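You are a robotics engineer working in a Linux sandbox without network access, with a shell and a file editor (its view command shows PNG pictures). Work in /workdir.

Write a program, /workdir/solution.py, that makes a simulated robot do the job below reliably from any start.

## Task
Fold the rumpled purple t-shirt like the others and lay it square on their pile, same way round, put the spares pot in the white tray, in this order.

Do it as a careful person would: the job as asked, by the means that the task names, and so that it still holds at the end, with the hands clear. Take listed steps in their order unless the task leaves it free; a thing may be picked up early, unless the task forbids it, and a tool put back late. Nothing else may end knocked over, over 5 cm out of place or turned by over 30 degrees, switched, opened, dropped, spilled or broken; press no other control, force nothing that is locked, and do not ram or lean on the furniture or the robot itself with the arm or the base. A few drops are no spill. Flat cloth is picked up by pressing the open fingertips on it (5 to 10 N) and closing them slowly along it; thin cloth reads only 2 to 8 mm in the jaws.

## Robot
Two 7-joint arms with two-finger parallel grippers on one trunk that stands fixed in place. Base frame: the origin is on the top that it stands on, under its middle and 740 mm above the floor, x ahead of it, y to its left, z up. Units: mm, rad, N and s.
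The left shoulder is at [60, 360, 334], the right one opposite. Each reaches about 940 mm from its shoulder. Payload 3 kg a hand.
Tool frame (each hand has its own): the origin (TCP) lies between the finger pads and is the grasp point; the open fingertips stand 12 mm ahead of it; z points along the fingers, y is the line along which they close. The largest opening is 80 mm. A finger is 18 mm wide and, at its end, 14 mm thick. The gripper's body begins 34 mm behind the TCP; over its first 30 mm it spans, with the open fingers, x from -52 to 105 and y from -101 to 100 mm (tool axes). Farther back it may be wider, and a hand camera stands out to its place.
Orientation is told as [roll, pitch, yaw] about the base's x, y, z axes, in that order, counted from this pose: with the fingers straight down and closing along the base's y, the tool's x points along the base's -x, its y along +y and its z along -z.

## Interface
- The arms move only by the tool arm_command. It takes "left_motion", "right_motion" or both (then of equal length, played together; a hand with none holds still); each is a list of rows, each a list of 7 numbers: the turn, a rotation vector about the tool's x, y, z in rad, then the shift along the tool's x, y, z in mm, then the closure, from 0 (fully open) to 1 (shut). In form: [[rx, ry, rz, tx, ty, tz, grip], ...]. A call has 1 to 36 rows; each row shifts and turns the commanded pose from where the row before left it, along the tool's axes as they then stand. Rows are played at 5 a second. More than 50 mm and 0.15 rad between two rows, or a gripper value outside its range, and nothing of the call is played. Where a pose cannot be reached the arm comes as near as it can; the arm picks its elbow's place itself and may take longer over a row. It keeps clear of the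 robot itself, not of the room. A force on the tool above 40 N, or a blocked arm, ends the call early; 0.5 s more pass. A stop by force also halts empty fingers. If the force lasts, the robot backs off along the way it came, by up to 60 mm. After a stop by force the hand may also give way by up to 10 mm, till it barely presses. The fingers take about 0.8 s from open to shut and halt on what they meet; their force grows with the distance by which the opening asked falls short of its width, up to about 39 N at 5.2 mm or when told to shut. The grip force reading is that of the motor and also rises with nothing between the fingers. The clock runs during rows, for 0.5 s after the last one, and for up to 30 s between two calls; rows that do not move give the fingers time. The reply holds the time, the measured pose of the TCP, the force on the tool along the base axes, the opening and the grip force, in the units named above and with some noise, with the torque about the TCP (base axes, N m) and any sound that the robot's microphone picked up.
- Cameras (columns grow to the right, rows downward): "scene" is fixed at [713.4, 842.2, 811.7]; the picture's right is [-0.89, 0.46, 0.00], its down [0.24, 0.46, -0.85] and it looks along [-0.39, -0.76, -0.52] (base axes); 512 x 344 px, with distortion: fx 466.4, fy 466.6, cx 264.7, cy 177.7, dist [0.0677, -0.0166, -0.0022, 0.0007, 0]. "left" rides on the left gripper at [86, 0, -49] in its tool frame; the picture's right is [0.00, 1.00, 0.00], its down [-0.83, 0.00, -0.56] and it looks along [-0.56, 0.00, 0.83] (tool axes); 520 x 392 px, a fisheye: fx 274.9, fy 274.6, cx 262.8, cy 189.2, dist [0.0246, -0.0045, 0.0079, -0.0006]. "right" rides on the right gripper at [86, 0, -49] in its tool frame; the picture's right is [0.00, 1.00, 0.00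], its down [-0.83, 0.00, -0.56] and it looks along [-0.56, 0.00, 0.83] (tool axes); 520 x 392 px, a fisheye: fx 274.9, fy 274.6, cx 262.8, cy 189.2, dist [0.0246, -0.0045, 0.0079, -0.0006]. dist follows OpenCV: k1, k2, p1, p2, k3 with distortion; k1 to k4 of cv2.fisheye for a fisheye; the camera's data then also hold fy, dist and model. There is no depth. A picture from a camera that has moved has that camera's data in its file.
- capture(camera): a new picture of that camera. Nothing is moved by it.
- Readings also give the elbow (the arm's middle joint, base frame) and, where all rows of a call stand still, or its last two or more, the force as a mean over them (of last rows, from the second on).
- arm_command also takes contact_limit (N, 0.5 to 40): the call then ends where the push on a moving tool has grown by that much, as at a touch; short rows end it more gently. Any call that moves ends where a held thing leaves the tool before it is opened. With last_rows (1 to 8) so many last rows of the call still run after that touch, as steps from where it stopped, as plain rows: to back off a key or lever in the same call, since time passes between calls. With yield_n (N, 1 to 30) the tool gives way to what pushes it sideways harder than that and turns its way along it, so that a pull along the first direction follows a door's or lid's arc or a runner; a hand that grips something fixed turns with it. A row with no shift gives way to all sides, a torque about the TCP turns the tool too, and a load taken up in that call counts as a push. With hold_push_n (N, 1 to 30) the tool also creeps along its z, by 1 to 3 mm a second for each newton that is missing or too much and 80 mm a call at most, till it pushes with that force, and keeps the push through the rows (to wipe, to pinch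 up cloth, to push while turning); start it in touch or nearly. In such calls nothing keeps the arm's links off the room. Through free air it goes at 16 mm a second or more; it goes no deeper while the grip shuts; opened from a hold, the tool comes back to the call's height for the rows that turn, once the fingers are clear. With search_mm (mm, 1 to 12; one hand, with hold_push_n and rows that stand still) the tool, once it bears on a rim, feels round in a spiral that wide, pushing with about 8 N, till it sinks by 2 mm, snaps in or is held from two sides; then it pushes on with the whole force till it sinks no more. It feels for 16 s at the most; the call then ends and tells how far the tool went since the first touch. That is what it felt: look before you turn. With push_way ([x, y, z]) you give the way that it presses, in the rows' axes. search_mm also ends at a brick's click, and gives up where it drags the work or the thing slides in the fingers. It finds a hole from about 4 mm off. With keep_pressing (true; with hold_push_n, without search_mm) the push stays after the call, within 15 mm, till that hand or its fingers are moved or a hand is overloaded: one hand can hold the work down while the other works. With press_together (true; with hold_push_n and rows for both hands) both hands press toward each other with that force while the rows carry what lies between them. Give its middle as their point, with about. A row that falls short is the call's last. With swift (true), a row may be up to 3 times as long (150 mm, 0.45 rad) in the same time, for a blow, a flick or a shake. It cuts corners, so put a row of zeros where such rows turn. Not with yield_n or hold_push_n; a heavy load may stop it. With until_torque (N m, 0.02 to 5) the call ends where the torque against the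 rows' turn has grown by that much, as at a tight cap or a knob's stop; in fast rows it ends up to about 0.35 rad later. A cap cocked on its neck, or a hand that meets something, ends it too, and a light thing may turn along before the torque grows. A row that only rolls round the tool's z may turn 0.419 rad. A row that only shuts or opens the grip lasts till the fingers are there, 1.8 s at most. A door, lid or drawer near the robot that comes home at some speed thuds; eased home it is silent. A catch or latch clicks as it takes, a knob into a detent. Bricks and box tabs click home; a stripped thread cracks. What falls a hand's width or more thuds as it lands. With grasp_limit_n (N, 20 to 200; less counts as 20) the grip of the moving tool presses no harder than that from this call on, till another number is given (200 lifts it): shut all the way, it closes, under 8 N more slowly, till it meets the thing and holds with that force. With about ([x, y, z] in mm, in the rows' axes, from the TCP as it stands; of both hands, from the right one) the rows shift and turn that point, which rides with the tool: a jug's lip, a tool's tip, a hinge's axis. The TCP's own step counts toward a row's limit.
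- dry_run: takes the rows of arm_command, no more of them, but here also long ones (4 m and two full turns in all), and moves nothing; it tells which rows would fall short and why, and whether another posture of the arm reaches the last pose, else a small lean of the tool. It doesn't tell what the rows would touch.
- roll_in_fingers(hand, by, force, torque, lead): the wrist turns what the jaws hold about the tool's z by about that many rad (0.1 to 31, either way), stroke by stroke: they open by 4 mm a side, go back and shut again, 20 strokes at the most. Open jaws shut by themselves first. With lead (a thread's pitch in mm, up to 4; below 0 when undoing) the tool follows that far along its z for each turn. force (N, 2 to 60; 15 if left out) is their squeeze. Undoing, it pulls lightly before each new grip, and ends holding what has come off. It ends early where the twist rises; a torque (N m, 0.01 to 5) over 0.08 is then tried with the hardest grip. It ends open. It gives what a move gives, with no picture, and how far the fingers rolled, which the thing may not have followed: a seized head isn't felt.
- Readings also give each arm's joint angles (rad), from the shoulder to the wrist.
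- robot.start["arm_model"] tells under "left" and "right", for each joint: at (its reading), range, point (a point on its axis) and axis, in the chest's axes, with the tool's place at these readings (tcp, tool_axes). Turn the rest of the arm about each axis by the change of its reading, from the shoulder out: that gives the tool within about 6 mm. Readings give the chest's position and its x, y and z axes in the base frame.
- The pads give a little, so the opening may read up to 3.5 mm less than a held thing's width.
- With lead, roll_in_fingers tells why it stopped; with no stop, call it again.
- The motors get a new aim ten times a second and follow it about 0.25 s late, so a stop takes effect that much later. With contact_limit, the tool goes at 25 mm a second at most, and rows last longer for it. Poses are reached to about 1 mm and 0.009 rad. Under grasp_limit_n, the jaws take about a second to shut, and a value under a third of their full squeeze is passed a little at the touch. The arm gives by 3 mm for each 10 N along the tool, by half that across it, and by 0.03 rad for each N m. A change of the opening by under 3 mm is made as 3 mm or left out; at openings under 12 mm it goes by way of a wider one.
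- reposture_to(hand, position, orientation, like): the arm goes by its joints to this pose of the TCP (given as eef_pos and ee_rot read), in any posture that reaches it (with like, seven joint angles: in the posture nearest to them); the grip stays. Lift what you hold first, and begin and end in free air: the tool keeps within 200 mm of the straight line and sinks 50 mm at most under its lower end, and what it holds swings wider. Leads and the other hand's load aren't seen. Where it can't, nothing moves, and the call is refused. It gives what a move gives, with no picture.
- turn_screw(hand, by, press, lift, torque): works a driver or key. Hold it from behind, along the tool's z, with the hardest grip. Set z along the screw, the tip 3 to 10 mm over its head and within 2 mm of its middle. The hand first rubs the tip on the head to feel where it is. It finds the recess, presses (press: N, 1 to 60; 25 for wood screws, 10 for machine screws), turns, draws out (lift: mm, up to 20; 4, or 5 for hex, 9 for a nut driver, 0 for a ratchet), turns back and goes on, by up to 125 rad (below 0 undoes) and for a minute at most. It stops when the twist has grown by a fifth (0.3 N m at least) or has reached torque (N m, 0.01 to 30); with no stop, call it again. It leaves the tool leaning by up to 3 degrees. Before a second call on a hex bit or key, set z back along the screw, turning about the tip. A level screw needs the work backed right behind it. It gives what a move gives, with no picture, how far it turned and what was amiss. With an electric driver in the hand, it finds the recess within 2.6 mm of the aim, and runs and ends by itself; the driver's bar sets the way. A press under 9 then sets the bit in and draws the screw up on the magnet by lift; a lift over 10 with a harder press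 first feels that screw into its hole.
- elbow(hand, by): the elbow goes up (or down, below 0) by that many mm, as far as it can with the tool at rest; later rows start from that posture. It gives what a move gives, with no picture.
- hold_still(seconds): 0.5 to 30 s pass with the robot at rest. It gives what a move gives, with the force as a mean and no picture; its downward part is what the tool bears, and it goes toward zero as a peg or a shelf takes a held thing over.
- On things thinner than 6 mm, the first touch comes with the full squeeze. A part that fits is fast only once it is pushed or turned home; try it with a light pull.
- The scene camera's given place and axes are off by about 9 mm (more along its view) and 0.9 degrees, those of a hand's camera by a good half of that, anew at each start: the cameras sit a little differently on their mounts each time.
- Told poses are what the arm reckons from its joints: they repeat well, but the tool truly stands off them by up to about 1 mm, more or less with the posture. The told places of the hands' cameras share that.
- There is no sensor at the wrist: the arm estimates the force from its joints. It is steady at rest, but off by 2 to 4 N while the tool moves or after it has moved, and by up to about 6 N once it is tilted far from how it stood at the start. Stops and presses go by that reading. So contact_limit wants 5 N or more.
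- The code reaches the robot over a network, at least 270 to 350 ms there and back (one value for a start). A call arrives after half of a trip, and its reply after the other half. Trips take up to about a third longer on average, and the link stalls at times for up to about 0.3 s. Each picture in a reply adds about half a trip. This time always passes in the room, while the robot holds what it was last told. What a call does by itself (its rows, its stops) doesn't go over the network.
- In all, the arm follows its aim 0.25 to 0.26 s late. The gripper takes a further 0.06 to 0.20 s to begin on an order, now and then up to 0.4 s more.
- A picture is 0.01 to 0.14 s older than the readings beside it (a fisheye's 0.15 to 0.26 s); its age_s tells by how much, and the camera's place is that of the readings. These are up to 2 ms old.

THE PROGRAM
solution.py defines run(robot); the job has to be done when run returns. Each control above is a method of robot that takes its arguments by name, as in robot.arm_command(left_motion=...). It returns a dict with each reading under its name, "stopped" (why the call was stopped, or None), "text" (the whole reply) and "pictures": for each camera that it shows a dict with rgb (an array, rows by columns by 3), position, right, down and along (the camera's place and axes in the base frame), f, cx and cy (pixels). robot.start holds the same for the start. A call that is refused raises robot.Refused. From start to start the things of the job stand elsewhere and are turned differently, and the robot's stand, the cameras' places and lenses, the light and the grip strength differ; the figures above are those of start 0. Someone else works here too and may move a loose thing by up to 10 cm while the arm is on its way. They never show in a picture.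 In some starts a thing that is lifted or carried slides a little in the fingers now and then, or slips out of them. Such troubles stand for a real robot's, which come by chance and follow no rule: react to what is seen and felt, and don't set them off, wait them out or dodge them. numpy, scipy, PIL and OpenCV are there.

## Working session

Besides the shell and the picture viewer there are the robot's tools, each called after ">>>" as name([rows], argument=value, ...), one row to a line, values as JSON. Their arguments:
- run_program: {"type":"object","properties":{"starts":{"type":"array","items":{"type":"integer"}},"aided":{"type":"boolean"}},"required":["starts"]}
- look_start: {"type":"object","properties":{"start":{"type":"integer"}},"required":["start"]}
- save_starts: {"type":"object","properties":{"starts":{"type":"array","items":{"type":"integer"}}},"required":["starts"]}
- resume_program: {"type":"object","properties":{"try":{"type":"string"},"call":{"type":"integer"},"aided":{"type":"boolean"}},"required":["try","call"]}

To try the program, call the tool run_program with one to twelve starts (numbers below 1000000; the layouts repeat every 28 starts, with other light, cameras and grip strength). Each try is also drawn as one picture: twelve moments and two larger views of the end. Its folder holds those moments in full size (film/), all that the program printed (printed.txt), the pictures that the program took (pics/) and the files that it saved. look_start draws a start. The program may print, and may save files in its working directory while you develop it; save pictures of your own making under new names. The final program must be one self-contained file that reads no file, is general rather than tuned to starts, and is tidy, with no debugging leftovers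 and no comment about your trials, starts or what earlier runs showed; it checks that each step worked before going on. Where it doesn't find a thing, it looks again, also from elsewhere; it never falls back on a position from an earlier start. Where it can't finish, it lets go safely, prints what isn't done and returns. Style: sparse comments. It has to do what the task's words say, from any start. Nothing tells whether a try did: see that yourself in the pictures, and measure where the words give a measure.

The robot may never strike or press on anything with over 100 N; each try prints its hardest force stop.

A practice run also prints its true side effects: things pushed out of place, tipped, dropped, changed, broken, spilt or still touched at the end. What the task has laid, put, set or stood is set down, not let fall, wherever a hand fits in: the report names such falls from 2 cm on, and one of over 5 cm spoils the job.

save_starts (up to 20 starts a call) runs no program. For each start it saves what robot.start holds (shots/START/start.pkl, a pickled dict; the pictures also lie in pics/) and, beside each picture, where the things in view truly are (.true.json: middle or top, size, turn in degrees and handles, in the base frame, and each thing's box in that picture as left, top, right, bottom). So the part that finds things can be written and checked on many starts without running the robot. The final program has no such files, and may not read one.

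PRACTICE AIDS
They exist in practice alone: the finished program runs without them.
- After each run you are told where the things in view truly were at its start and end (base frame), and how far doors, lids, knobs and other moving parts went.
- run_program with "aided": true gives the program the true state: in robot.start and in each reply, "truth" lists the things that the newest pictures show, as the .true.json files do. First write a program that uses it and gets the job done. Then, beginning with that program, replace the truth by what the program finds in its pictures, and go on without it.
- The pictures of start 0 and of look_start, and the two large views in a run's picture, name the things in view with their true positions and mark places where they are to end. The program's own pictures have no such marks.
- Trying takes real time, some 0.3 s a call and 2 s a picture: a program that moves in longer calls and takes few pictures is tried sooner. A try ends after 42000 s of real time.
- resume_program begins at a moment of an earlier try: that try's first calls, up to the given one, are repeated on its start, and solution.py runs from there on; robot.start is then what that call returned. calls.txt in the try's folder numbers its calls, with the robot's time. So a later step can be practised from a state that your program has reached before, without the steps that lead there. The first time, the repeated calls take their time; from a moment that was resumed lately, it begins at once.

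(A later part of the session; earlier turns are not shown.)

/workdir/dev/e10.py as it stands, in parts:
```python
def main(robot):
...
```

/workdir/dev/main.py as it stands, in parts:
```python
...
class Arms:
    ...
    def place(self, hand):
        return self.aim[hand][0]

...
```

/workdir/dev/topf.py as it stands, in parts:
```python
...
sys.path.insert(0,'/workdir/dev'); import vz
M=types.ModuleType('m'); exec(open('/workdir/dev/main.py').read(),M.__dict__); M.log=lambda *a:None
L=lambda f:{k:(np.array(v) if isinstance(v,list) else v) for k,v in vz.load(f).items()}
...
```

```bash
cd /workdir && sed -n 760,1093p solution.py
```

```text
        with suppress(Setback):
            arms.pinch({"left": spot}, -shirt.U, 15)
            arms.go({"right": (back.at(0, 0, 26),)}, {"right": (back.at(0, 0, 15),), "rows": 3})
            arms.go({"left": (arms.place("left") + [*(by * shirt.U), 8],), "right": (back.at(-22, 0, 15),), "rows": 6})
        arms.go({"right": (arms.place("right") + 70 * UP,), "rows": 3})
        p = arms.place("left")
        arms.go({"left": (p + [*(7 * shirt.U), -4], None, 0.62), "rows": 3},
                {"left": (p + 70 * UP,)}, {"right": parked})

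    def take_tip(self, tip):
        """Grips the cuff that hangs over the table's edge near a guessed corner, and returns where."""
        arms, way = self.arms, unit([-0.7, -0.7, 0])
        steep, side, level = map(pointing, ([-0.5, -0.7, -0.4], [-0.35, -0.9, -0.25], [-0.5, -0.85, -0.1]))
        for bite in (12, 18, 24):
            lines = []
            for offset, Q in (([121, 60, 125], steep), ([90, 10, 5], side), ([52, 28, 12], level)):
                arms.go({"left": (tip + offset, Q)})
                lines.append(tip_ray(arms.look("left"), tip))
            seen, doubt = crossing(lines)
            if doubt > 6 or abs(seen[0] - tip[0]) > 25:
                eye, sight = lines[1]
                seen = eye + sight * (tip[0] - eye[0]) / sight[0]
            grip = seen + [0, -14, bite]
            arms.go({"left": (grip - 70 * way, level)}, {"left": (grip + 3 * way, pointing(way)), "rows": 4},
                    {"left": (None, None, SHUT)})
            if arms.holds("left"):
                return grip
            arms.go({"left": (None, None, 0.0)}, {"left": (grip - 70 * way, level)}, {"left": (tip + [125, 30, 5],)})
        raise Setback("the hanging sleeve was missed")

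    def fold_far_side(self):
        """Takes the sleeve that hangs over the table's edge and the hem's corner, and folds them in."""
        arms = self.arms
        shirt, hem, hem_fold, fold = self.measure_shirt()
        if norm(shirt.origin - hem) < PLEATED:
            self.draw_out(shirt)
            shirt, hem, hem_fold, fold = self.measure_shirt()
        flat = shirt.at(*SLEEVE_TIP)
        tip = np.array([self.edge + 9, flat[1], self.edge + 3 - flat[0]])
        corner = hem + 11 * shirt.U - 5 * shirt.V
        corner[0] = min(corner[0], self.edge - 2)
        arms.go({"left": ([tip[0] + 121, tip[1] + 85, 200], tool(40, 20), 0.0),
                 "right": ([*corner, 90], tool(90), 0.62)})
        grip = self.take_tip(tip)
        try:
            arms.pinch({"right": corner}, unit(shirt.U - shirt.V))
        except Missed:
            raise Setback("the hem's corner was missed") from None
        corner = arms.place("right")[:2]
        goal = shirt.at(-399, 2 * hem_fold + 35 - shirt.of(corner)[1])

        def arc(angle, aside, higher=0):
            down, out = (-grip[2] - 12) * heading(angle)
            return np.array([self.edge + 3 + out, grip[1] + aside, higher - down])
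        u, v = shirt.of(np.array([self.edge + 4 - grip[2], grip[1]]))
        v, last = 2 * fold + 25 - v, [-0.31, -0.85, -0.42]

        def hem_at(share, z, pitch=0):
            return within_reach("right", np.array([*(corner + share * (goal - corner)), z]), 90, pitch, 60)
        arms.go({"left": (arc(10, 0),), "right": hem_at(0, 21)},
                {"left": (arc(40, 0), pointing([-0.6, -0.8, 0], spin=25))},
                {"left": (arc(85, 0), pointing([-0.5, -0.85, -0.1], spin=65))},
                {"left": (arc(130, 3), pointing([-0.3, -0.9, -0.3], spin=110)), "right": hem_at(0.05, 27)},
                {"left": (arc(170, 14, 10), pointing(last, spin=155)), "right": hem_at(0.23, 38)},
                {"left": (shirt.at(u, 98, 124), pointing(last, spin=180)), "right": hem_at(0.47, 46)},
                {"left": (shirt.at(u, 49 + v / 2, 114), pointing(last, spin=198)), "right": hem_at(0.73, 41, -8)},
                {"left": (shirt.at(u, v, 82), pointing(last, spin=215)), "right": hem_at(1, 26, -15)},
                step=35)
        arms.go({"left": (None, None, 0.5)}, {"left": (arms.place("left") - 50 * unit(last),)})
        arms.release({"right": -shirt.V})
        arms.go({"left": (self.at(-31, -88, 220), pointing(last, spin=170), AJAR),
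                 "right": (self.at(-41, -500, 140), tool(70, 10))})
        arms.settle("right", self.at(-21, -660, 220), tool(20, 10))

    def fold_in_half(self):
        """Takes the hem with both hands and lays it on the shoulders."""
        arms = self.arms
        outline = self.shirt_outline(-223, 8)
        strip = Frame((0, 0), heading(90))
        for _ in range(3):
            u, v = strip.of(outline)
            bands = [(u > u.min() + 30) & (u < u.min() + 90), (u > u.max() - 120) & (u < u.max() - 60)]
            low, high = (strip.at(u[band].mean(), (v[band].min() + v[band].max()) / 2) for band in bands)
            strip = Frame(low, high - low)
        u, v = strip.of(outline)
        hem, top = u[np.abs(v) < 10].min(), u.max()
        if abs(top - hem - SHIRT_LENGTH) > 45 or not 130 < np.ptp(v) < 235:
            raise Setback("the shirt's sides are not folded in")
        self.axis, self.collar = strip.U, strip.at(top, 0)
        far, near = sorted(HANDS, key=lambda hand: norm(SHOULDER[hand][:2] - strip.at(top / 2, 0)))
        sides = v[(u > hem + 12) & (u < hem + 40)]
        across = {near: sides.min() + np.interp(np.ptp(sides), (146, 154), (12, 20)), far: sides.max() - 15}
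        across[near] += np.clip(SHOULDER[far][0] + 210 - strip.at(hem, across[near])[0], 0, 18)
        across[far] += np.clip(across[near] + 130 - across[far], 0, 7)
        start = {hand: max(u[np.abs(v - across[hand]) < 6].min() + 15, hem + 7) for hand in HANDS}

        def both(share, z, closure=None, outward=0):
            goal = 2 * (top - FOLDED_LENGTH) - 8
            posture = {near: leaning(-strip.V, np.interp(share, (0.05, 0.7), (-12, 2))), far: leaning(strip.V, 30)}
            return {hand: (strip.at(u + share * (goal - 2 * u), across[hand] + outward, z), posture[hand], closure)
                    for hand, u in start.items()}
        above = both(0.25, 100)
        arms.settle(near, *above[near], swing=0.5)
        arms.settle(far, above[far][0] + [140, -70, 60], above[far][1])
        arms.go(both(0.15, 60, 0.45), both(0, 45), step=27)
        try:
            arms.pinch({hand: strip.at(start[hand], across[hand]) for hand in HANDS}, strip.U, 15.5)
            arms.go(both(0.05, 50), both(0.25, 100), both(0.52, 128), both(0.83, 95), both(1, 48), step=27)
            arms.go({hand: (None, None, 0.45) for hand in HANDS}, both(1, 90, outward=15))
        finally:
            if not any(arms.holds(hand) for hand in HANDS):
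                arms.go({far: (arms.place(far) + [130, 0, 50],), near: (self.at(-140, -220, 110),)},
                        {hand: (self.at(60 if hand == far else -110, y, 140),) for hand, y in zip(HANDS, (-110, -410))})

    def measure_packet(self):
        """The folded shirt's frame, from the middle of its fold, and its outline in that frame."""
        outline = self.shirt_outline(-160, 12, 15)
        packet = Frame(outline.mean(0), self.axis)
        u, v = packet.of(outline)
        sides = v[u < u.min() + 50]
        middle = (sides.min() + sides.max()) / 2
        packet = Frame(packet.at(u[np.abs(v - middle) < 60].min(), middle), self.axis)
        u, v = packet.of(outline)
        return packet, u, v

    def lay_on_pile(self):
        """Lifts the packet by its fold, lets it hang straight and lays it down the other way up, collar first."""
        arms = self.arms
        arms.settle("right", self.at(50, -400, 170), leaning(Frame((0, 0), self.axis).V, 35), 0.3)
        self.measure_pile(self.heart)
        packet, u, v = self.measure_packet()
        length, spread = packet.of(self.collar)[0] + SLIP, max(np.ptp(v[u < 50]) / 2 - np.mean(INSET), 58)
        if abs(length - FOLDED_LENGTH) > 35 or not 170 < np.ptp(u) < 260 or not 140 < np.ptp(v) < 235:
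            raise Setback("the shirt did not fold in half")
        aside = (INSET[0] - INSET[1]) / 2
        bite = {hand: u[np.abs(v - aside - k * spread) < 10].min() + 6 for hand, k in zip(HANDS, (-1, 1))}
        middle, lead = (bite["left"] + bite["right"]) / 2, bite["left"] - bite["right"]
        pile, level = self.pile, PILE_TOP + length
        reach = norm(packet.origin - SHOULDER["left"][:2])
        left_lean, right_lean = (np.interp(reach, (420, 540), leans) for leans in ((-10, 9), (36, 31)))

        def pair(centre, along, pitch=0, lead=0, slope=0, lean=40, closure=None):
            """Both hands on the fold, the left leading along cloth that slopes from the vertical."""
            f = Frame((0, 0), along)
            P = turn(np.cross(UP, [*f.U, 0]), pitch)
            up, ahead = lead / 2 * heading(slope)
            centre, apart = centre + f.at(0, aside, 0), f.at(ahead, -spread, up)
            return {"left": (centre + apart, P @ leaning(-f.V, left_lean), closure),
                    "right": (centre - apart, P @ leaning(f.V, lean), closure)}
        over = pair(packet.at(middle, 0, 80), packet.U, -8, lead, 90, right_lean, AJAR)
        arms.settle("left", over["left"][0] + [40, 0, 60], over["left"][1])
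        arms.go(over)
        try:
            arms.pinch({hand: over[hand][0][:2] for hand in HANDS}, packet.U, 16.5, 22)
        except Missed:
            arms.go({"right": (self.at(50, -400, 170),)})
            raise
        rise, hanging = 0.0, Frame(pile.at(122, 255), heading(5))
        arms.go(pair(packet.at(middle + 30, 0, 50), packet.U, 0, lead, 90),
                pair(packet.at(55, 0, 150) + [40, 0, 0], heading(75)),
                pair(pile.at(135, 265, level + 6), heading(55), 10, rise))
        arms.go(pair(hanging.at(0, 0, level + 35), hanging.U, 10, rise), {"rows": 4})
        corner = find_corner(arms.look("left"), hanging, level + 35 - 190)
        short = 0 if corner is None else spread + np.mean(INSET) + 5 - corner
        rise += np.clip(0.5 * (short - np.clip(short, -3, 3)), -10, 10)

        def laying(share, height, pitch, slope, lean, closure=None):
            centre = pile.at((share - 0.5) * length, 0, PILE_TOP + height * length)
            return pair(centre, pile.U, pitch, rise, slope, lean, closure)
        arms.go(pair(pile.at(52, 85, level + 35), pile.U, 35, rise), laying(0.38, 1.11, 50, 0, 38),
                laying(0.11, 1.02, 60, 0, 38))
        arms.go(laying(0.11, 0.87, 60, 0, 38), laying(0.25, 0.74, 55, 10, 38), laying(0.53, 0.49, 48, 30, 38),
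                laying(0.76, 0.28, 42, 50, 40), laying(0.885, 0.13, 38, 80, 40))
        arms.go({hand: (None, None, 0.55) for hand in HANDS}, laying(1.06, 0.3, 35, 80, 45),
                {"right": (pile.at(152, 285, 220),), "left": (pile.at(162, -35, 220), tool(-70, 35))})

    def check_pile(self):
        self.arms.settle("right", *overhead(self.at(-111, -640, 420)))

        def find(pic):
            pile = find_pile(pic, PILE_TOP + 18)
            return pile and (*pile, find_print(pic, PILE_TOP + 18).mean(0))
        spots = [self.pile.at(u, v, z) for u, v, z in ((65, 0, 410), (100, 40, 470))]
        pile, length, width, heart = self.search("left", find, spots, "the finished pile")
        size = np.array([length - FOLDED_LENGTH, width - FOLDED_WIDTH])
        if norm(pile.origin - self.pile.origin) > 20 or pile.U @ self.pile.U < 0.98 or np.abs(size).max() > 25:
            raise Setback("it does not lie square on the pile")
        if abs(pile.of(heart)[1]) > 25:
            raise Setback("its collar is not in the middle")

    def fold_shirt(self):
        """A missed grasp is repeated; after any other setback on the table, the folding starts afresh once."""
        def perform(*steps):
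            for step in steps:
                for _ in range(2):
                    with suppress(Missed):
                        step()
                        break
                else:
                    step()
        folding = (self.hang, self.take_hem, self.lay_diagonal, self.take_sleeve, self.spread, self.fold_far_side,
                   self.fold_in_half)
        try:
            perform(*folding)
        except Setback as setback:
            print(f"Starting the shirt afresh, because {setback}.")
            self.let_go()
            perform(*folding)
        perform(self.lay_on_pile, self.check_pile)

    def look_for(self, find, what):
        spots = [(-111, -640, 420), (-171, -520, 480), (-171, -780, 480), (-91, -760, 380)]
        return self.search("right", find, [self.at(*spot) for spot in spots], what)

    def take_pot(self, pot, tray):
        """Grips the pot, looking again on the way as it may be moved. Returns the height of the grip."""
        arms = self.arms

        def grip_at(place, Q):
            fingers = tray.of(place + np.linspace(-45, 45, 7)[:, None] * Q[:2, 1])
            clear = (np.abs(fingers).T - TRAY_HALF).max(1).min() > 18
            return np.array([*place, POT_GRIP if clear else GRIP_OVER_RIM])
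        for _ in range(4):
            grip = np.array([*pot, POT_GRIP])
            nearer = grip + 5 * unit((SHOULDER["right"] - grip) * [1, 1, 0])
            choices = approaches(grip, (38, 44))[:16] + approaches(grip, (50,))[:8]
            reachable = (Q for Q in choices if arms.reaches("right", [grip - 110 * Q[:, 2], grip, nearer], Q))
            Q = next(reachable, choices[16])
            arms.settle("right", grip - 110 * Q[:, 2] + 15 * UP, Q, 0.0)
            seen = find_pot(arms.look("right"))
            if seen is None:
                raise Missed("the pot is not where it was")
            moved, pot = norm(seen - pot), seen
            if moved < 15:
                break
        arms.go({"right": (grip_at(pot, Q) - 55 * Q[:, 2],)})
        seen = find_pot(arms.look("right"))
        if seen is None or norm(seen - pot) > 12:
            raise Missed("the pot is not where it was")
        if arms.go({"right": (grip_at(seen, Q),), "rows": 4}, contact_limit=10):
            raise Missed("something is in the way of the pot")
        arms.go({"right": (None, None, SHUT)}, {"rows": 2}, grasp_limit_n=20)
        if not 28 < arms.width("right") < 42:
            raise Missed("the pot was missed")
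        return arms.place("right")[2]

    def carry_pot(self, tray):
        """Takes the pot low over the table, round the right arm's base, to above the tray."""
        start, Q0, _ = self.arms.aim["right"]
        goal = tray.at(0, 0, start[2] + 36)
        base, Q1 = SHOULDER["right"], approaches(goal, (38,))[0]
        (r0, a0), (r1, a1) = ((norm((p - base)[:2]), bearing(p - base)) for p in (start, goal))
        twist, ways = Rot.from_matrix(Q0.T @ Q1).as_rotvec(), []
        for t in np.linspace(0, 1, 9):
            radius = max(r0 + t * (r1 - r0), min(235, r0 + 400 * t, r1 + 400 * (1 - t)))
            place = base[:2] + radius * heading(a0 + t * (a1 - a0))
            z = np.interp(norm(place - tray.origin), (180, 230), (goal[2], start[2] + 14))
            ways.append({"right": ([*place, z], Q0 @ Rot.from_rotvec(t * twist).as_matrix())})
        self.arms.go(*ways, step=25)
        return ways

    def set_pot_down(self, z, leeway=np.inf):
        """Lowers the pot till it stands and lets go, unless it meets something more than the leeway above z."""
        arms = self.arms
        p, Q, _ = arms.aim["right"]
        if arms.go({"right": ([*p[:2], z - 2],), "rows": 6}, contact_limit=6) and arms.place("right")[2] > z + leeway:
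            arms.go({"right": (p,)})
            return False
        self.leave_pot()
        return True

    def leave_pot(self):
        """Opens the fingers and takes them up and forward, which keeps the elbow off the wall."""
        arms = self.arms
        arms.go({"right": (None, None, np.clip(1 - (arms.width("right") + 11) / 80, 0, AJAR))}, {"rows": 2})
        p, Q, _ = arms.aim["right"]
        with suppress(Blocked):
            arms.go({"right": (p - 15 * Q[:, 2] + 25 * UP,), "rows": 3}, {"right": (p - 35 * Q[:, 2] + 45 * UP,)},
                    {"right": (p - 90 * Q[:, 2] + [80, 0, 70],)})

    def stow_pot(self):
        arms, tray, wary = self.arms, None, True
        for tries_left in range(5, -1, -1):
            tray = self.look_for(lambda pic: find_tray(pic) or tray and find_tray(pic, tray), "the tray")
            pot = self.look_for(find_pot, "the pot")
            arms.settle("right", *overhead(tray.at(0, 0, 330)))
            tray = find_tray(arms.look("right")) or tray
            if (np.abs(tray.of(pot)) < TRAY_HALF - 26).all():
                return
            if not tries_left:
                raise Setback("the pot could not be carried over")
            height = POT_GRIP
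            try:
                height = self.take_pot(pot, tray)
                ways = self.carry_pot(tray)
                if wary and not find_tray(arms.look("right"), tray) or not self.set_pot_down(height + 4, 10):
                    wary = False
                    arms.go(*ways[::-1], step=25)
                    self.set_pot_down(height)
            except Setback as setback:
                if isinstance(setback, Blocked) and arms.holds("right"):
                    self.set_pot_down(height)
                else:
                    self.leave_pot()

    def let_go(self):
        """Lowers what is held, opens the fingers and takes the hands up and apart."""
        arms = self.arms
        high = {hand: arms.place(hand) for hand in HANDS if arms.holds(hand) and arms.place(hand)[2] > 120}
        with suppress(Setback):
            arms.go({hand: ([min(x, self.edge - 120), y, 120],) for hand, (x, y, _) in high.items()}, contact_limit=12)
        for hand in sorted(HANDS, key=lambda hand: -arms.place(hand)[0]):
            p, Q, _ = arms.aim[hand]
            clear = np.array([self.edge + 135, p[1] + 30, p[2]]) if p[2] < 0 else p - 25 * Q[:, 2]
            with suppress(Setback):
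                arms.go({hand: (p + 10 * UP, None, AJAR)}, {hand: (clear + 10 * UP,)},
                        {hand: ([*clear[:2], max(clear[2] + 10, 90)],)})
            with suppress(Setback):
                arms.settle(hand, *overhead(self.at(-90, 40 if hand == "left" else -640, 450)))


def run(robot):
    job = Job(robot)
    try:
        job.survey()
    except Setback as setback:
        print(f"Not done: neither the shirt nor the pot, because {setback}.")
        return
    for task, name in ((job.fold_shirt, "folding the shirt on to the pile"), (job.stow_pot, "stowing the pot")):
        try:
            task()
        except Setback as setback:
            print(f"Not done: {name}, because {setback}.")
            job.let_go()
```

```bash
cd /workdir && cp solution.py dev/solution_088.py && cat dev/build.sh && grep -n "p, Q, _ = arms.aim\[\"right\"\]" dev/main.py && python3 - <<'E'
p='/workdir/dev/main.py'
s=open(p).read()
a=s.index('def set_pot_down')
old='p, Q, _ = arms.aim["right"]'
i=s.index(old,a)
assert i<s.index('def leave_pot')
s=s[:i]+'p = arms.place("right")'+s[i+len(old):]
open(p,'w').write(s)
E
bash dev/build.sh final; diff dev/solution_088.py solution.py; python3 -m py_compile solution.py && echo ok; python3 -m pyflakes solution.py 2>&1 | head; ls dev | head -100
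```

```text
#!/bin/bash
# build.sh [tail.py] : development build; build.sh final : without the #D lines
cd /workdir/dev
if [ "$1" = final ]; then grep -v '#D$' main.py > ../solution.py; else cat main.py $1 > ../solution.py; fi
python3 -m py_compile ../solution.py && rm -rf ../__pycache__; wc -l ../solution.py
1057:        p, Q, _ = arms.aim["right"]
1069:        p, Q, _ = arms.aim["right"]
1093 ../solution.py
1024c1024
<         p, Q, _ = arms.aim["right"]
---
>         p = arms.place("right")
ok
python3.13: No module named pyflakes
build.sh
cal.py
cal2.py
cal3.py
cam.py
e1.py
e10.py
e11.py
e12.py
e13.py
e14.py
e2.py
e3.py
e4.py
e5.py
e6.py
e7.py
e8.py
e9.py
ep.py
exp.txt
fake.py
fin.py
fk.py
fk2.py
fk3.py
fk4.py
fk5.py
fk6.py
fk7.py
fp.py
fp2.py
fp3.py
gw.py
hangview.py
hc.py
hemc.py
hemv.py
idn.py
kin.py
last.sh
laytail.py
lf.py
lib0.py
lk.py
lp.sh
lr.py
lr.sh
lr2.py
lv.sh
main.py
main_025.py
main_037.py
main_041.py
main_047.py
main_055.py
main_056.py
main_057.py
main_058.py
main_068.py
main_069.py
main_070.py
main_072.py
main_080.py
main_082.py
main_084.py
main_087.py
mktail.py
mont.py
outl.pkl
pl.py
pr.py
quad.py
reg.py
rep.sh
sc.py
show.sh
solution_088.py
spread.py
st3.py
sub.py
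sv.py
t1.py
t2.py
t3.py
t4.py
t5.py
t6.py
t7.py
tail.py
tail_dry.py
tail_dry2.py
tail_pot.py
tail_rim.py
tail_walk.py
top.py
topf.py
var.sh
var2.sh
vis.py
```

>>> run_program(starts=[192,193,194,195,196,197,198,199,200,201,202,203])

```text
start 192: the program ran to its end; ended at 262 s after 113 calls; force stops 0; side effects: none; picture: runs/089_start192/film.png
truly, at the start (base frame, mm): purple t-shirt middle [278.0, -185.0, 22.0], its own corners (two of the hem, then the upper outer ends) [[334.0, -183.0, 3.0], [272.0, -189.0, 2.0], [272.0, -115.0, 1.0], [274.0, -308.0, 2.0]], the middle of its top edge [222.0, -199.0, 2.0], 22% lying open; spares pot middle [211.0, -659.0, 17.0], turned 98.0 degrees; order tray top [289.0, -513.0, 4.0], turned 70.0 degrees; white tray middle [289.0, -513.0, 11.0], turned 70.0 degrees
truly, at the end (base frame, mm): purple t-shirt middle [279.0, 186.0, 56.0], its own corners (two of the hem, then the upper outer ends) [[183.0, 130.0, 48.0], [186.0, 226.0, 46.0], [233.0, 129.0, 71.0], [233.0, 243.0, 59.0]], the middle of its top edge [163.0, 184.0, 43.0], 26% lying open; spares pot middle [288.0, -516.0, 21.0], turned 99.0 degrees; order tray top [289.0, -513.0, 4.0], turned 70.0 degrees; white tray middle [289.0, -513.0, 11.0], turned 70.0 degrees; folded purple t-shirt middle [275.0, 185.0, 31.0], turned 91.0 degrees; folded purple t-shirt middle [265.0, 181.0, 10.0], turned 89.0 degrees

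start 193: the program ran to its end; ended at 278 s after 113 calls; force stops 0; side effects: none; picture: runs/089_start193/film.png
truly, at the start (base frame, mm): purple t-shirt middle [225.0, 71.0, 22.0], its own corners (two of the hem, then the upper outer ends) [[275.0, 96.0, 3.0], [221.0, 65.0, 2.0], [190.0, 132.0, 1.0], [272.0, -42.0, 2.0]], the middle of its top edge [180.0, 35.0, 2.0], 22% lying open; spares pot middle [48.0, -115.0, 17.0], turned -36.0 degrees; order tray top [289.0, -287.0, 4.0], turned 112.0 degrees; white tray middle [289.0, -287.0, 11.0], turned 112.0 degrees
truly, at the end (base frame, mm): purple t-shirt middle [280.0, 489.0, 58.0], its own corners (two of the hem, then the upper outer ends) [[210.0, 417.0, 48.0], [200.0, 544.0, 47.0], [246.0, 433.0, 78.0], [224.0, 547.0, 59.0]], the middle of its top edge [173.0, 488.0, 43.0], 25% lying open; spares pot middle [286.0, -289.0, 21.0], turned -35.0 degrees; order tray top [289.0, -287.0, 4.0], turned 112.0 degrees; white tray middle [289.0, -287.0, 11.0], turned 112.0 degrees; folded purple t-shirt middle [275.0, 485.0, 31.0], turned 91.0 degrees; folded purple t-shirt middle [265.0, 481.0, 10.0], turned 89.0 degrees

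start 194: the program ran to its end; ended at 296 s after 132 calls; force stops 0; side effects: none; picture: runs/089_start194/film.png
truly, at the start (base frame, mm): purple t-shirt middle [224.0, 30.0, 22.0], its own corners (two of the hem, then the upper outer ends) [[273.0, 56.0, 3.0], [220.0, 24.0, 2.0], [188.0, 91.0, 1.0], [273.0, -83.0, 2.0]], the middle of its top edge [179.0, -7.0, 2.0], 22% lying open; spares pot middle [143.0, -218.0, 17.0], turned -126.0 degrees; order tray top [268.0, -215.0, 4.0], turned -52.0 degrees; white tray middle [268.0, -215.0, 11.0], turned -52.0 degrees
truly, at the end (base frame, mm): purple t-shirt middle [277.0, 483.0, 56.0], its own corners (two of the hem, then the upper outer ends) [[183.0, 436.0, 47.0], [207.0, 526.0, 56.0], [228.0, 426.0, 65.0], [247.0, 532.0, 58.0]], the middle of its top edge [163.0, 486.0, 43.0], 26% lying open; spares pot middle [270.0, -218.0, 21.0], turned -168.0 degrees; order tray top [268.0, -216.0, 4.0], turned -52.0 degrees; white tray middle [268.0, -216.0, 11.0], turned -52.0 degrees; folded purple t-shirt middle [275.0, 485.0, 31.0], turned 91.0 degrees; folded purple t-shirt middle [265.0, 481.0, 10.0], turned 89.0 degrees

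start 195: the program ran to its end; ended at 263 s after 113 calls; force stops 0; side effects: none; picture: runs/089_start195/film.png
truly, at the start (base frame, mm): purple t-shirt middle [306.0, 72.0, 22.0], its own corners (two of the hem, then the upper outer ends) [[361.0, 72.0, 3.0], [300.0, 68.0, 2.0], [302.0, 142.0, 1.0], [297.0, -51.0, 2.0]], the middle of its top edge [249.0, 59.0, 2.0], 22% lying open; spares pot middle [245.0, -368.0, 17.0], turned -82.0 degrees; order tray top [205.0, -147.0, 4.0], turned 155.0 degrees; white tray middle [205.0, -147.0, 11.0], turned 155.0 degrees
truly, at the end (base frame, mm): purple t-shirt middle [274.0, 482.0, 55.0], its own corners (two of the hem, then the upper outer ends) [[183.0, 399.0, 51.0], [203.0, 527.0, 49.0], [225.0, 426.0, 60.0], [229.0, 535.0, 64.0]], the middle of its top edge [160.0, 484.0, 43.0], 27% lying open; spares pot middle [211.0, -150.0, 21.0], turned -81.0 degrees; order tray top [205.0, -147.0, 4.0], turned 155.0 degrees; white tray middle [205.0, -147.0, 11.0], turned 155.0 degrees; folded purple t-shirt middle [275.0, 485.0, 31.0], turned 91.0 degrees; folded purple t-shirt middle [265.0, 481.0, 10.0], turned 89.0 degrees

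start 196: the program ran to its end; ended at 263 s after 113 calls; force stops 0; side effects: none; picture: runs/089_start196/film.png
truly, at the start (base frame, mm): purple t-shirt middle [244.0, 104.0, 22.0], its own corners (two of the hem, then the upper outer ends) [[299.0, 110.0, 3.0], [238.0, 100.0, 2.0], [232.0, 173.0, 1.0], [248.0, -19.0, 2.0]], the middle of its top edge [189.0, 86.0, 2.0], 22% lying open; spares pot middle [40.0, -150.0, 17.0], turned 95.0 degrees; order tray top [315.0, -341.0, 4.0], turned -136.0 degrees; white tray middle [315.0, -341.0, 11.0], turned -136.0 degrees
truly, at the end (base frame, mm): purple t-shirt middle [277.0, 482.0, 55.0], its own corners (two of the hem, then the upper outer ends) [[194.0, 442.0, 46.0], [204.0, 514.0, 56.0], [223.0, 422.0, 62.0], [237.0, 546.0, 57.0]], the middle of its top edge [157.0, 469.0, 39.0], 26% lying open; spares pot middle [313.0, -347.0, 21.0], turned 84.0 degrees; order tray top [315.0, -341.0, 4.0], turned -136.0 degrees; white tray middle [315.0, -341.0, 11.0], turned -136.0 degrees; folded purple t-shirt middle [275.0, 485.0, 31.0], turned 91.0 degrees; folded purple t-shirt middle [265.0, 481.0, 10.0], turned 89.0 degrees

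start 197: the program ran to its end; ended at 257 s after 105 calls; force stops 0; side effects: none; picture: runs/089_start197/film.png
truly, at the start (base frame, mm): purple t-shirt middle [212.0, 45.0, 22.0], its own corners (two of the hem, then the upper outer ends) [[264.0, 65.0, 3.0], [208.0, 40.0, 2.0], [184.0, 110.0, 1.0], [247.0, -73.0, 2.0]], the middle of its top edge [164.0, 14.0, 2.0], 22% lying open; spares pot middle [131.0, -145.0, 17.0], turned -120.0 degrees; order tray top [295.0, -222.0, 4.0], turned 94.0 degrees; white tray middle [295.0, -222.0, 11.0], turned 94.0 degrees
truly, at the end (base frame, mm): purple t-shirt middle [367.0, 238.0, 14.0], its own corners (two of the hem, then the upper outer ends) [[386.0, 347.0, 9.0], [342.0, 348.0, 27.0], [430.0, 267.0, 5.0], [290.0, 270.0, 22.0]], the middle of its top edge [386.0, 342.0, 2.0], 24% lying open; spares pot middle [297.0, -226.0, 21.0], turned -141.0 degrees; order tray top [295.0, -222.0, 4.0], turned 94.0 degrees; white tray middle [295.0, -222.0, 11.0], turned 94.0 degrees; folded purple t-shirt middle [275.0, 485.0, 31.0], turned 91.0 degrees; folded purple t-shirt middle [265.0, 481.0, 10.0], turned 89.0 degrees
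Not done: folding the shirt on to the pile, because a move ended early (stopped in row 5 (right hand): the arm was blocked; the commanded pose is now the measured one).

start 198: the program ran to its end; ended at 274 s after 117 calls; force stops 0; side effects: none; picture: runs/089_start198/film.png
truly, at the start (base frame, mm): purple t-shirt middle [313.0, 123.0, 22.0], its own corners (two of the hem, then the upper outer ends) [[358.0, 156.0, 3.0], [310.0, 116.0, 2.0], [268.0, 176.0, 1.0], [380.0, 19.0, 1.0]], the middle of its top edge [276.0, 79.0, 2.0], 22% lying open; spares pot middle [52.0, -177.0, 17.0], turned -151.0 degrees; order tray top [277.0, -146.0, 4.0], turned -162.0 degrees; white tray middle [277.0, -146.0, 11.0], turned -162.0 degrees
truly, at the end (base frame, mm): purple t-shirt middle [282.0, 487.0, 56.0], its own corners (two of the hem, then the upper outer ends) [[192.0, 448.0, 43.0], [201.0, 519.0, 52.0], [235.0, 427.0, 68.0], [245.0, 550.0, 61.0]], the middle of its top edge [166.0, 479.0, 43.0], 26% lying open; spares pot middle [281.0, -148.0, 21.0], turned 139.0 degrees; order tray top [277.0, -146.0, 4.0], turned -162.0 degrees; white tray middle [277.0, -146.0, 11.0], turned -162.0 degrees; folded purple t-shirt middle [275.0, 485.0, 31.0], turned 91.0 degrees; folded purple t-shirt middle [265.0, 481.0, 10.0], turned 89.0 degrees

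start 199: the program ran to its end; ended at 286 s after 114 calls; force stops 0; side effects: none; picture: runs/089_start199/film.png
truly, at the start (base frame, mm): purple t-shirt middle [279.0, 13.0, 22.0], its own corners (two of the hem, then the upper outer ends) [[334.0, 13.0, 3.0], [273.0, 9.0, 2.0], [275.0, 83.0, 1.0], [270.0, -110.0, 2.0]], the middle of its top edge [222.0, 0.0, 2.0], 22% lying open; spares pot middle [64.0, -194.0, 17.0], turned -101.0 degrees; order tray top [256.0, -355.0, 4.0], turned 148.0 degrees; white tray middle [256.0, -355.0, 11.0], turned 148.0 degrees
truly, at the end (base frame, mm): purple t-shirt middle [283.0, 486.0, 56.0], its own corners (two of the hem, then the upper outer ends) [[196.0, 473.0, 53.0], [199.0, 523.0, 44.0], [231.0, 434.0, 65.0], [239.0, 552.0, 63.0]], the middle of its top edge [169.0, 483.0, 43.0], 26% lying open; spares pot middle [257.0, -362.0, 21.0], turned 178.0 degrees; order tray top [256.0, -355.0, 4.0], turned 148.0 degrees; white tray middle [256.0, -355.0, 11.0], turned 148.0 degrees; folded purple t-shirt middle [275.0, 485.0, 31.0], turned 91.0 degrees; folded purple t-shirt middle [265.0, 481.0, 10.0], turned 89.0 degrees

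start 200: the program ran to its end; ended at 290 s after 130 calls; force stops 0; side effects: none; picture: runs/089_start200/film.png
truly, at the start (base frame, mm): purple t-shirt middle [252.0, -136.0, 22.0], its own corners (two of the hem, then the upper outer ends) [[303.0, -112.0, 3.0], [248.0, -142.0, 2.0], [219.0, -74.0, 1.0], [297.0, -250.0, 2.0]], the middle of its top edge [207.0, -171.0, 2.0], 22% lying open; spares pot middle [251.0, -412.0, 17.0], turned -67.0 degrees; order tray top [132.0, -645.0, 4.0], turned 135.0 degrees; white tray middle [132.0, -645.0, 11.0], turned 135.0 degrees
truly, at the end (base frame, mm): purple t-shirt middle [281.0, 187.0, 54.0], its own corners (two of the hem, then the upper outer ends) [[196.0, 129.0, 45.0], [199.0, 209.0, 51.0], [229.0, 134.0, 66.0], [244.0, 241.0, 53.0]], the middle of its top edge [164.0, 187.0, 43.0], 27% lying open; spares pot middle [133.0, -648.0, 21.0], turned -56.0 degrees; order tray top [132.0, -645.0, 4.0], turned 135.0 degrees; white tray middle [132.0, -645.0, 11.0], turned 135.0 degrees; folded purple t-shirt middle [275.0, 185.0, 31.0], turned 91.0 degrees; folded purple t-shirt middle [265.0, 181.0, 10.0], turned 89.0 degrees

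start 201: the program ran to its end; ended at 280 s after 113 calls; force stops 0; side effects: none; picture: runs/089_start201/film.png
truly, at the start (base frame, mm): purple t-shirt middle [270.0, 14.0, 22.0], its own corners (two of the hem, then the upper outer ends) [[309.0, 54.0, 3.0], [268.0, 7.0, 2.0], [217.0, 60.0, 1.0], [352.0, -78.0, 1.0]], the middle of its top edge [239.0, -35.0, 2.0], 22% lying open; spares pot middle [168.0, -218.0, 17.0], turned 78.0 degrees; order tray top [343.0, -257.0, 4.0], turned 10.0 degrees; white tray middle [343.0, -257.0, 11.0], turned 10.0 degrees
truly, at the end (base frame, mm): purple t-shirt middle [283.0, 488.0, 56.0], its own corners (two of the hem, then the upper outer ends) [[184.0, 447.0, 50.0], [188.0, 541.0, 46.0], [249.0, 443.0, 67.0], [245.0, 545.0, 53.0]], the middle of its top edge [178.0, 489.0, 55.0], 25% lying open; spares pot middle [344.0, -258.0, 21.0], turned 29.0 degrees; order tray top [343.0, -257.0, 4.0], turned 10.0 degrees; white tray middle [343.0, -257.0, 11.0], turned 10.0 degrees; folded purple t-shirt middle [275.0, 485.0, 31.0], turned 91.0 degrees; folded purple t-shirt middle [265.0, 481.0, 10.0], turned 89.0 degrees

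start 202: the program ran to its end; ended at 271 s after 115 calls; force stops 0; side effects: none; picture: runs/089_start202/film.png
truly, at the start (base frame, mm): purple t-shirt middle [197.0, 118.0, 22.0], its own corners (two of the hem, then the upper outer ends) [[252.0, 131.0, 3.0], [192.0, 114.0, 2.0], [178.0, 186.0, 1.0], [217.0, -3.0, 1.0]], the middle of its top edge [145.0, 93.0, 2.0], 22% lying open; spares pot middle [201.0, -173.0, 17.0], turned 126.0 degrees; order tray top [340.0, -311.0, 4.0], turned -65.0 degrees; white tray middle [340.0, -311.0, 11.0], turned -65.0 degrees
truly, at the end (base frame, mm): purple t-shirt middle [279.0, 490.0, 57.0], its own corners (two of the hem, then the upper outer ends) [[203.0, 443.0, 50.0], [200.0, 515.0, 52.0], [236.0, 433.0, 68.0], [242.0, 555.0, 56.0]], the middle of its top edge [162.0, 492.0, 43.0], 24% lying open; spares pot middle [337.0, -316.0, 21.0], turned 126.0 degrees; order tray top [340.0, -311.0, 4.0], turned -65.0 degrees; white tray middle [340.0, -311.0, 11.0], turned -65.0 degrees; folded purple t-shirt middle [275.0, 485.0, 31.0], turned 91.0 degrees; folded purple t-shirt middle [265.0, 481.0, 10.0], turned 89.0 degrees

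start 203: the program ran to its end; ended at 286 s after 130 calls; force stops 0; side effects: none; picture: runs/089_start203/film.png
truly, at the start (base frame, mm): purple t-shirt middle [321.0, -172.0, 22.0], its own corners (two of the hem, then the upper outer ends) [[367.0, -140.0, 3.0], [318.0, -179.0, 2.0], [277.0, -118.0, 1.0], [386.0, -277.0, 2.0]], the middle of its top edge [283.0, -215.0, 2.0], 22% lying open; spares pot middle [137.0, -615.0, 17.0], turned -33.0 degrees; order tray top [338.0, -449.0, 4.0], turned -4.0 degrees
truly, at the end (base frame, mm): purple t-shirt middle [282.0, 190.0, 58.0], its own corners (two of the hem, then the upper outer ends) [[200.0, 172.0, 47.0], [200.0, 233.0, 43.0], [239.0, 125.0, 70.0], [253.0, 258.0, 60.0]], the middle of its top edge [173.0, 191.0, 43.0], 24% lying open; spares pot middle [336.0, -450.0, 21.0], turned -34.0 degrees; order tray top [338.0, -449.0, 4.0], turned -4.0 degrees; white tray middle [338.0, -449.0, 11.0], turned -4.0 degrees; folded purple t-shirt middle [277.0, 185.0, 31.0], turned 92.0 degrees; folded purple t-shirt middle [267.0, 180.0, 10.0], turned 89.0 degrees
```

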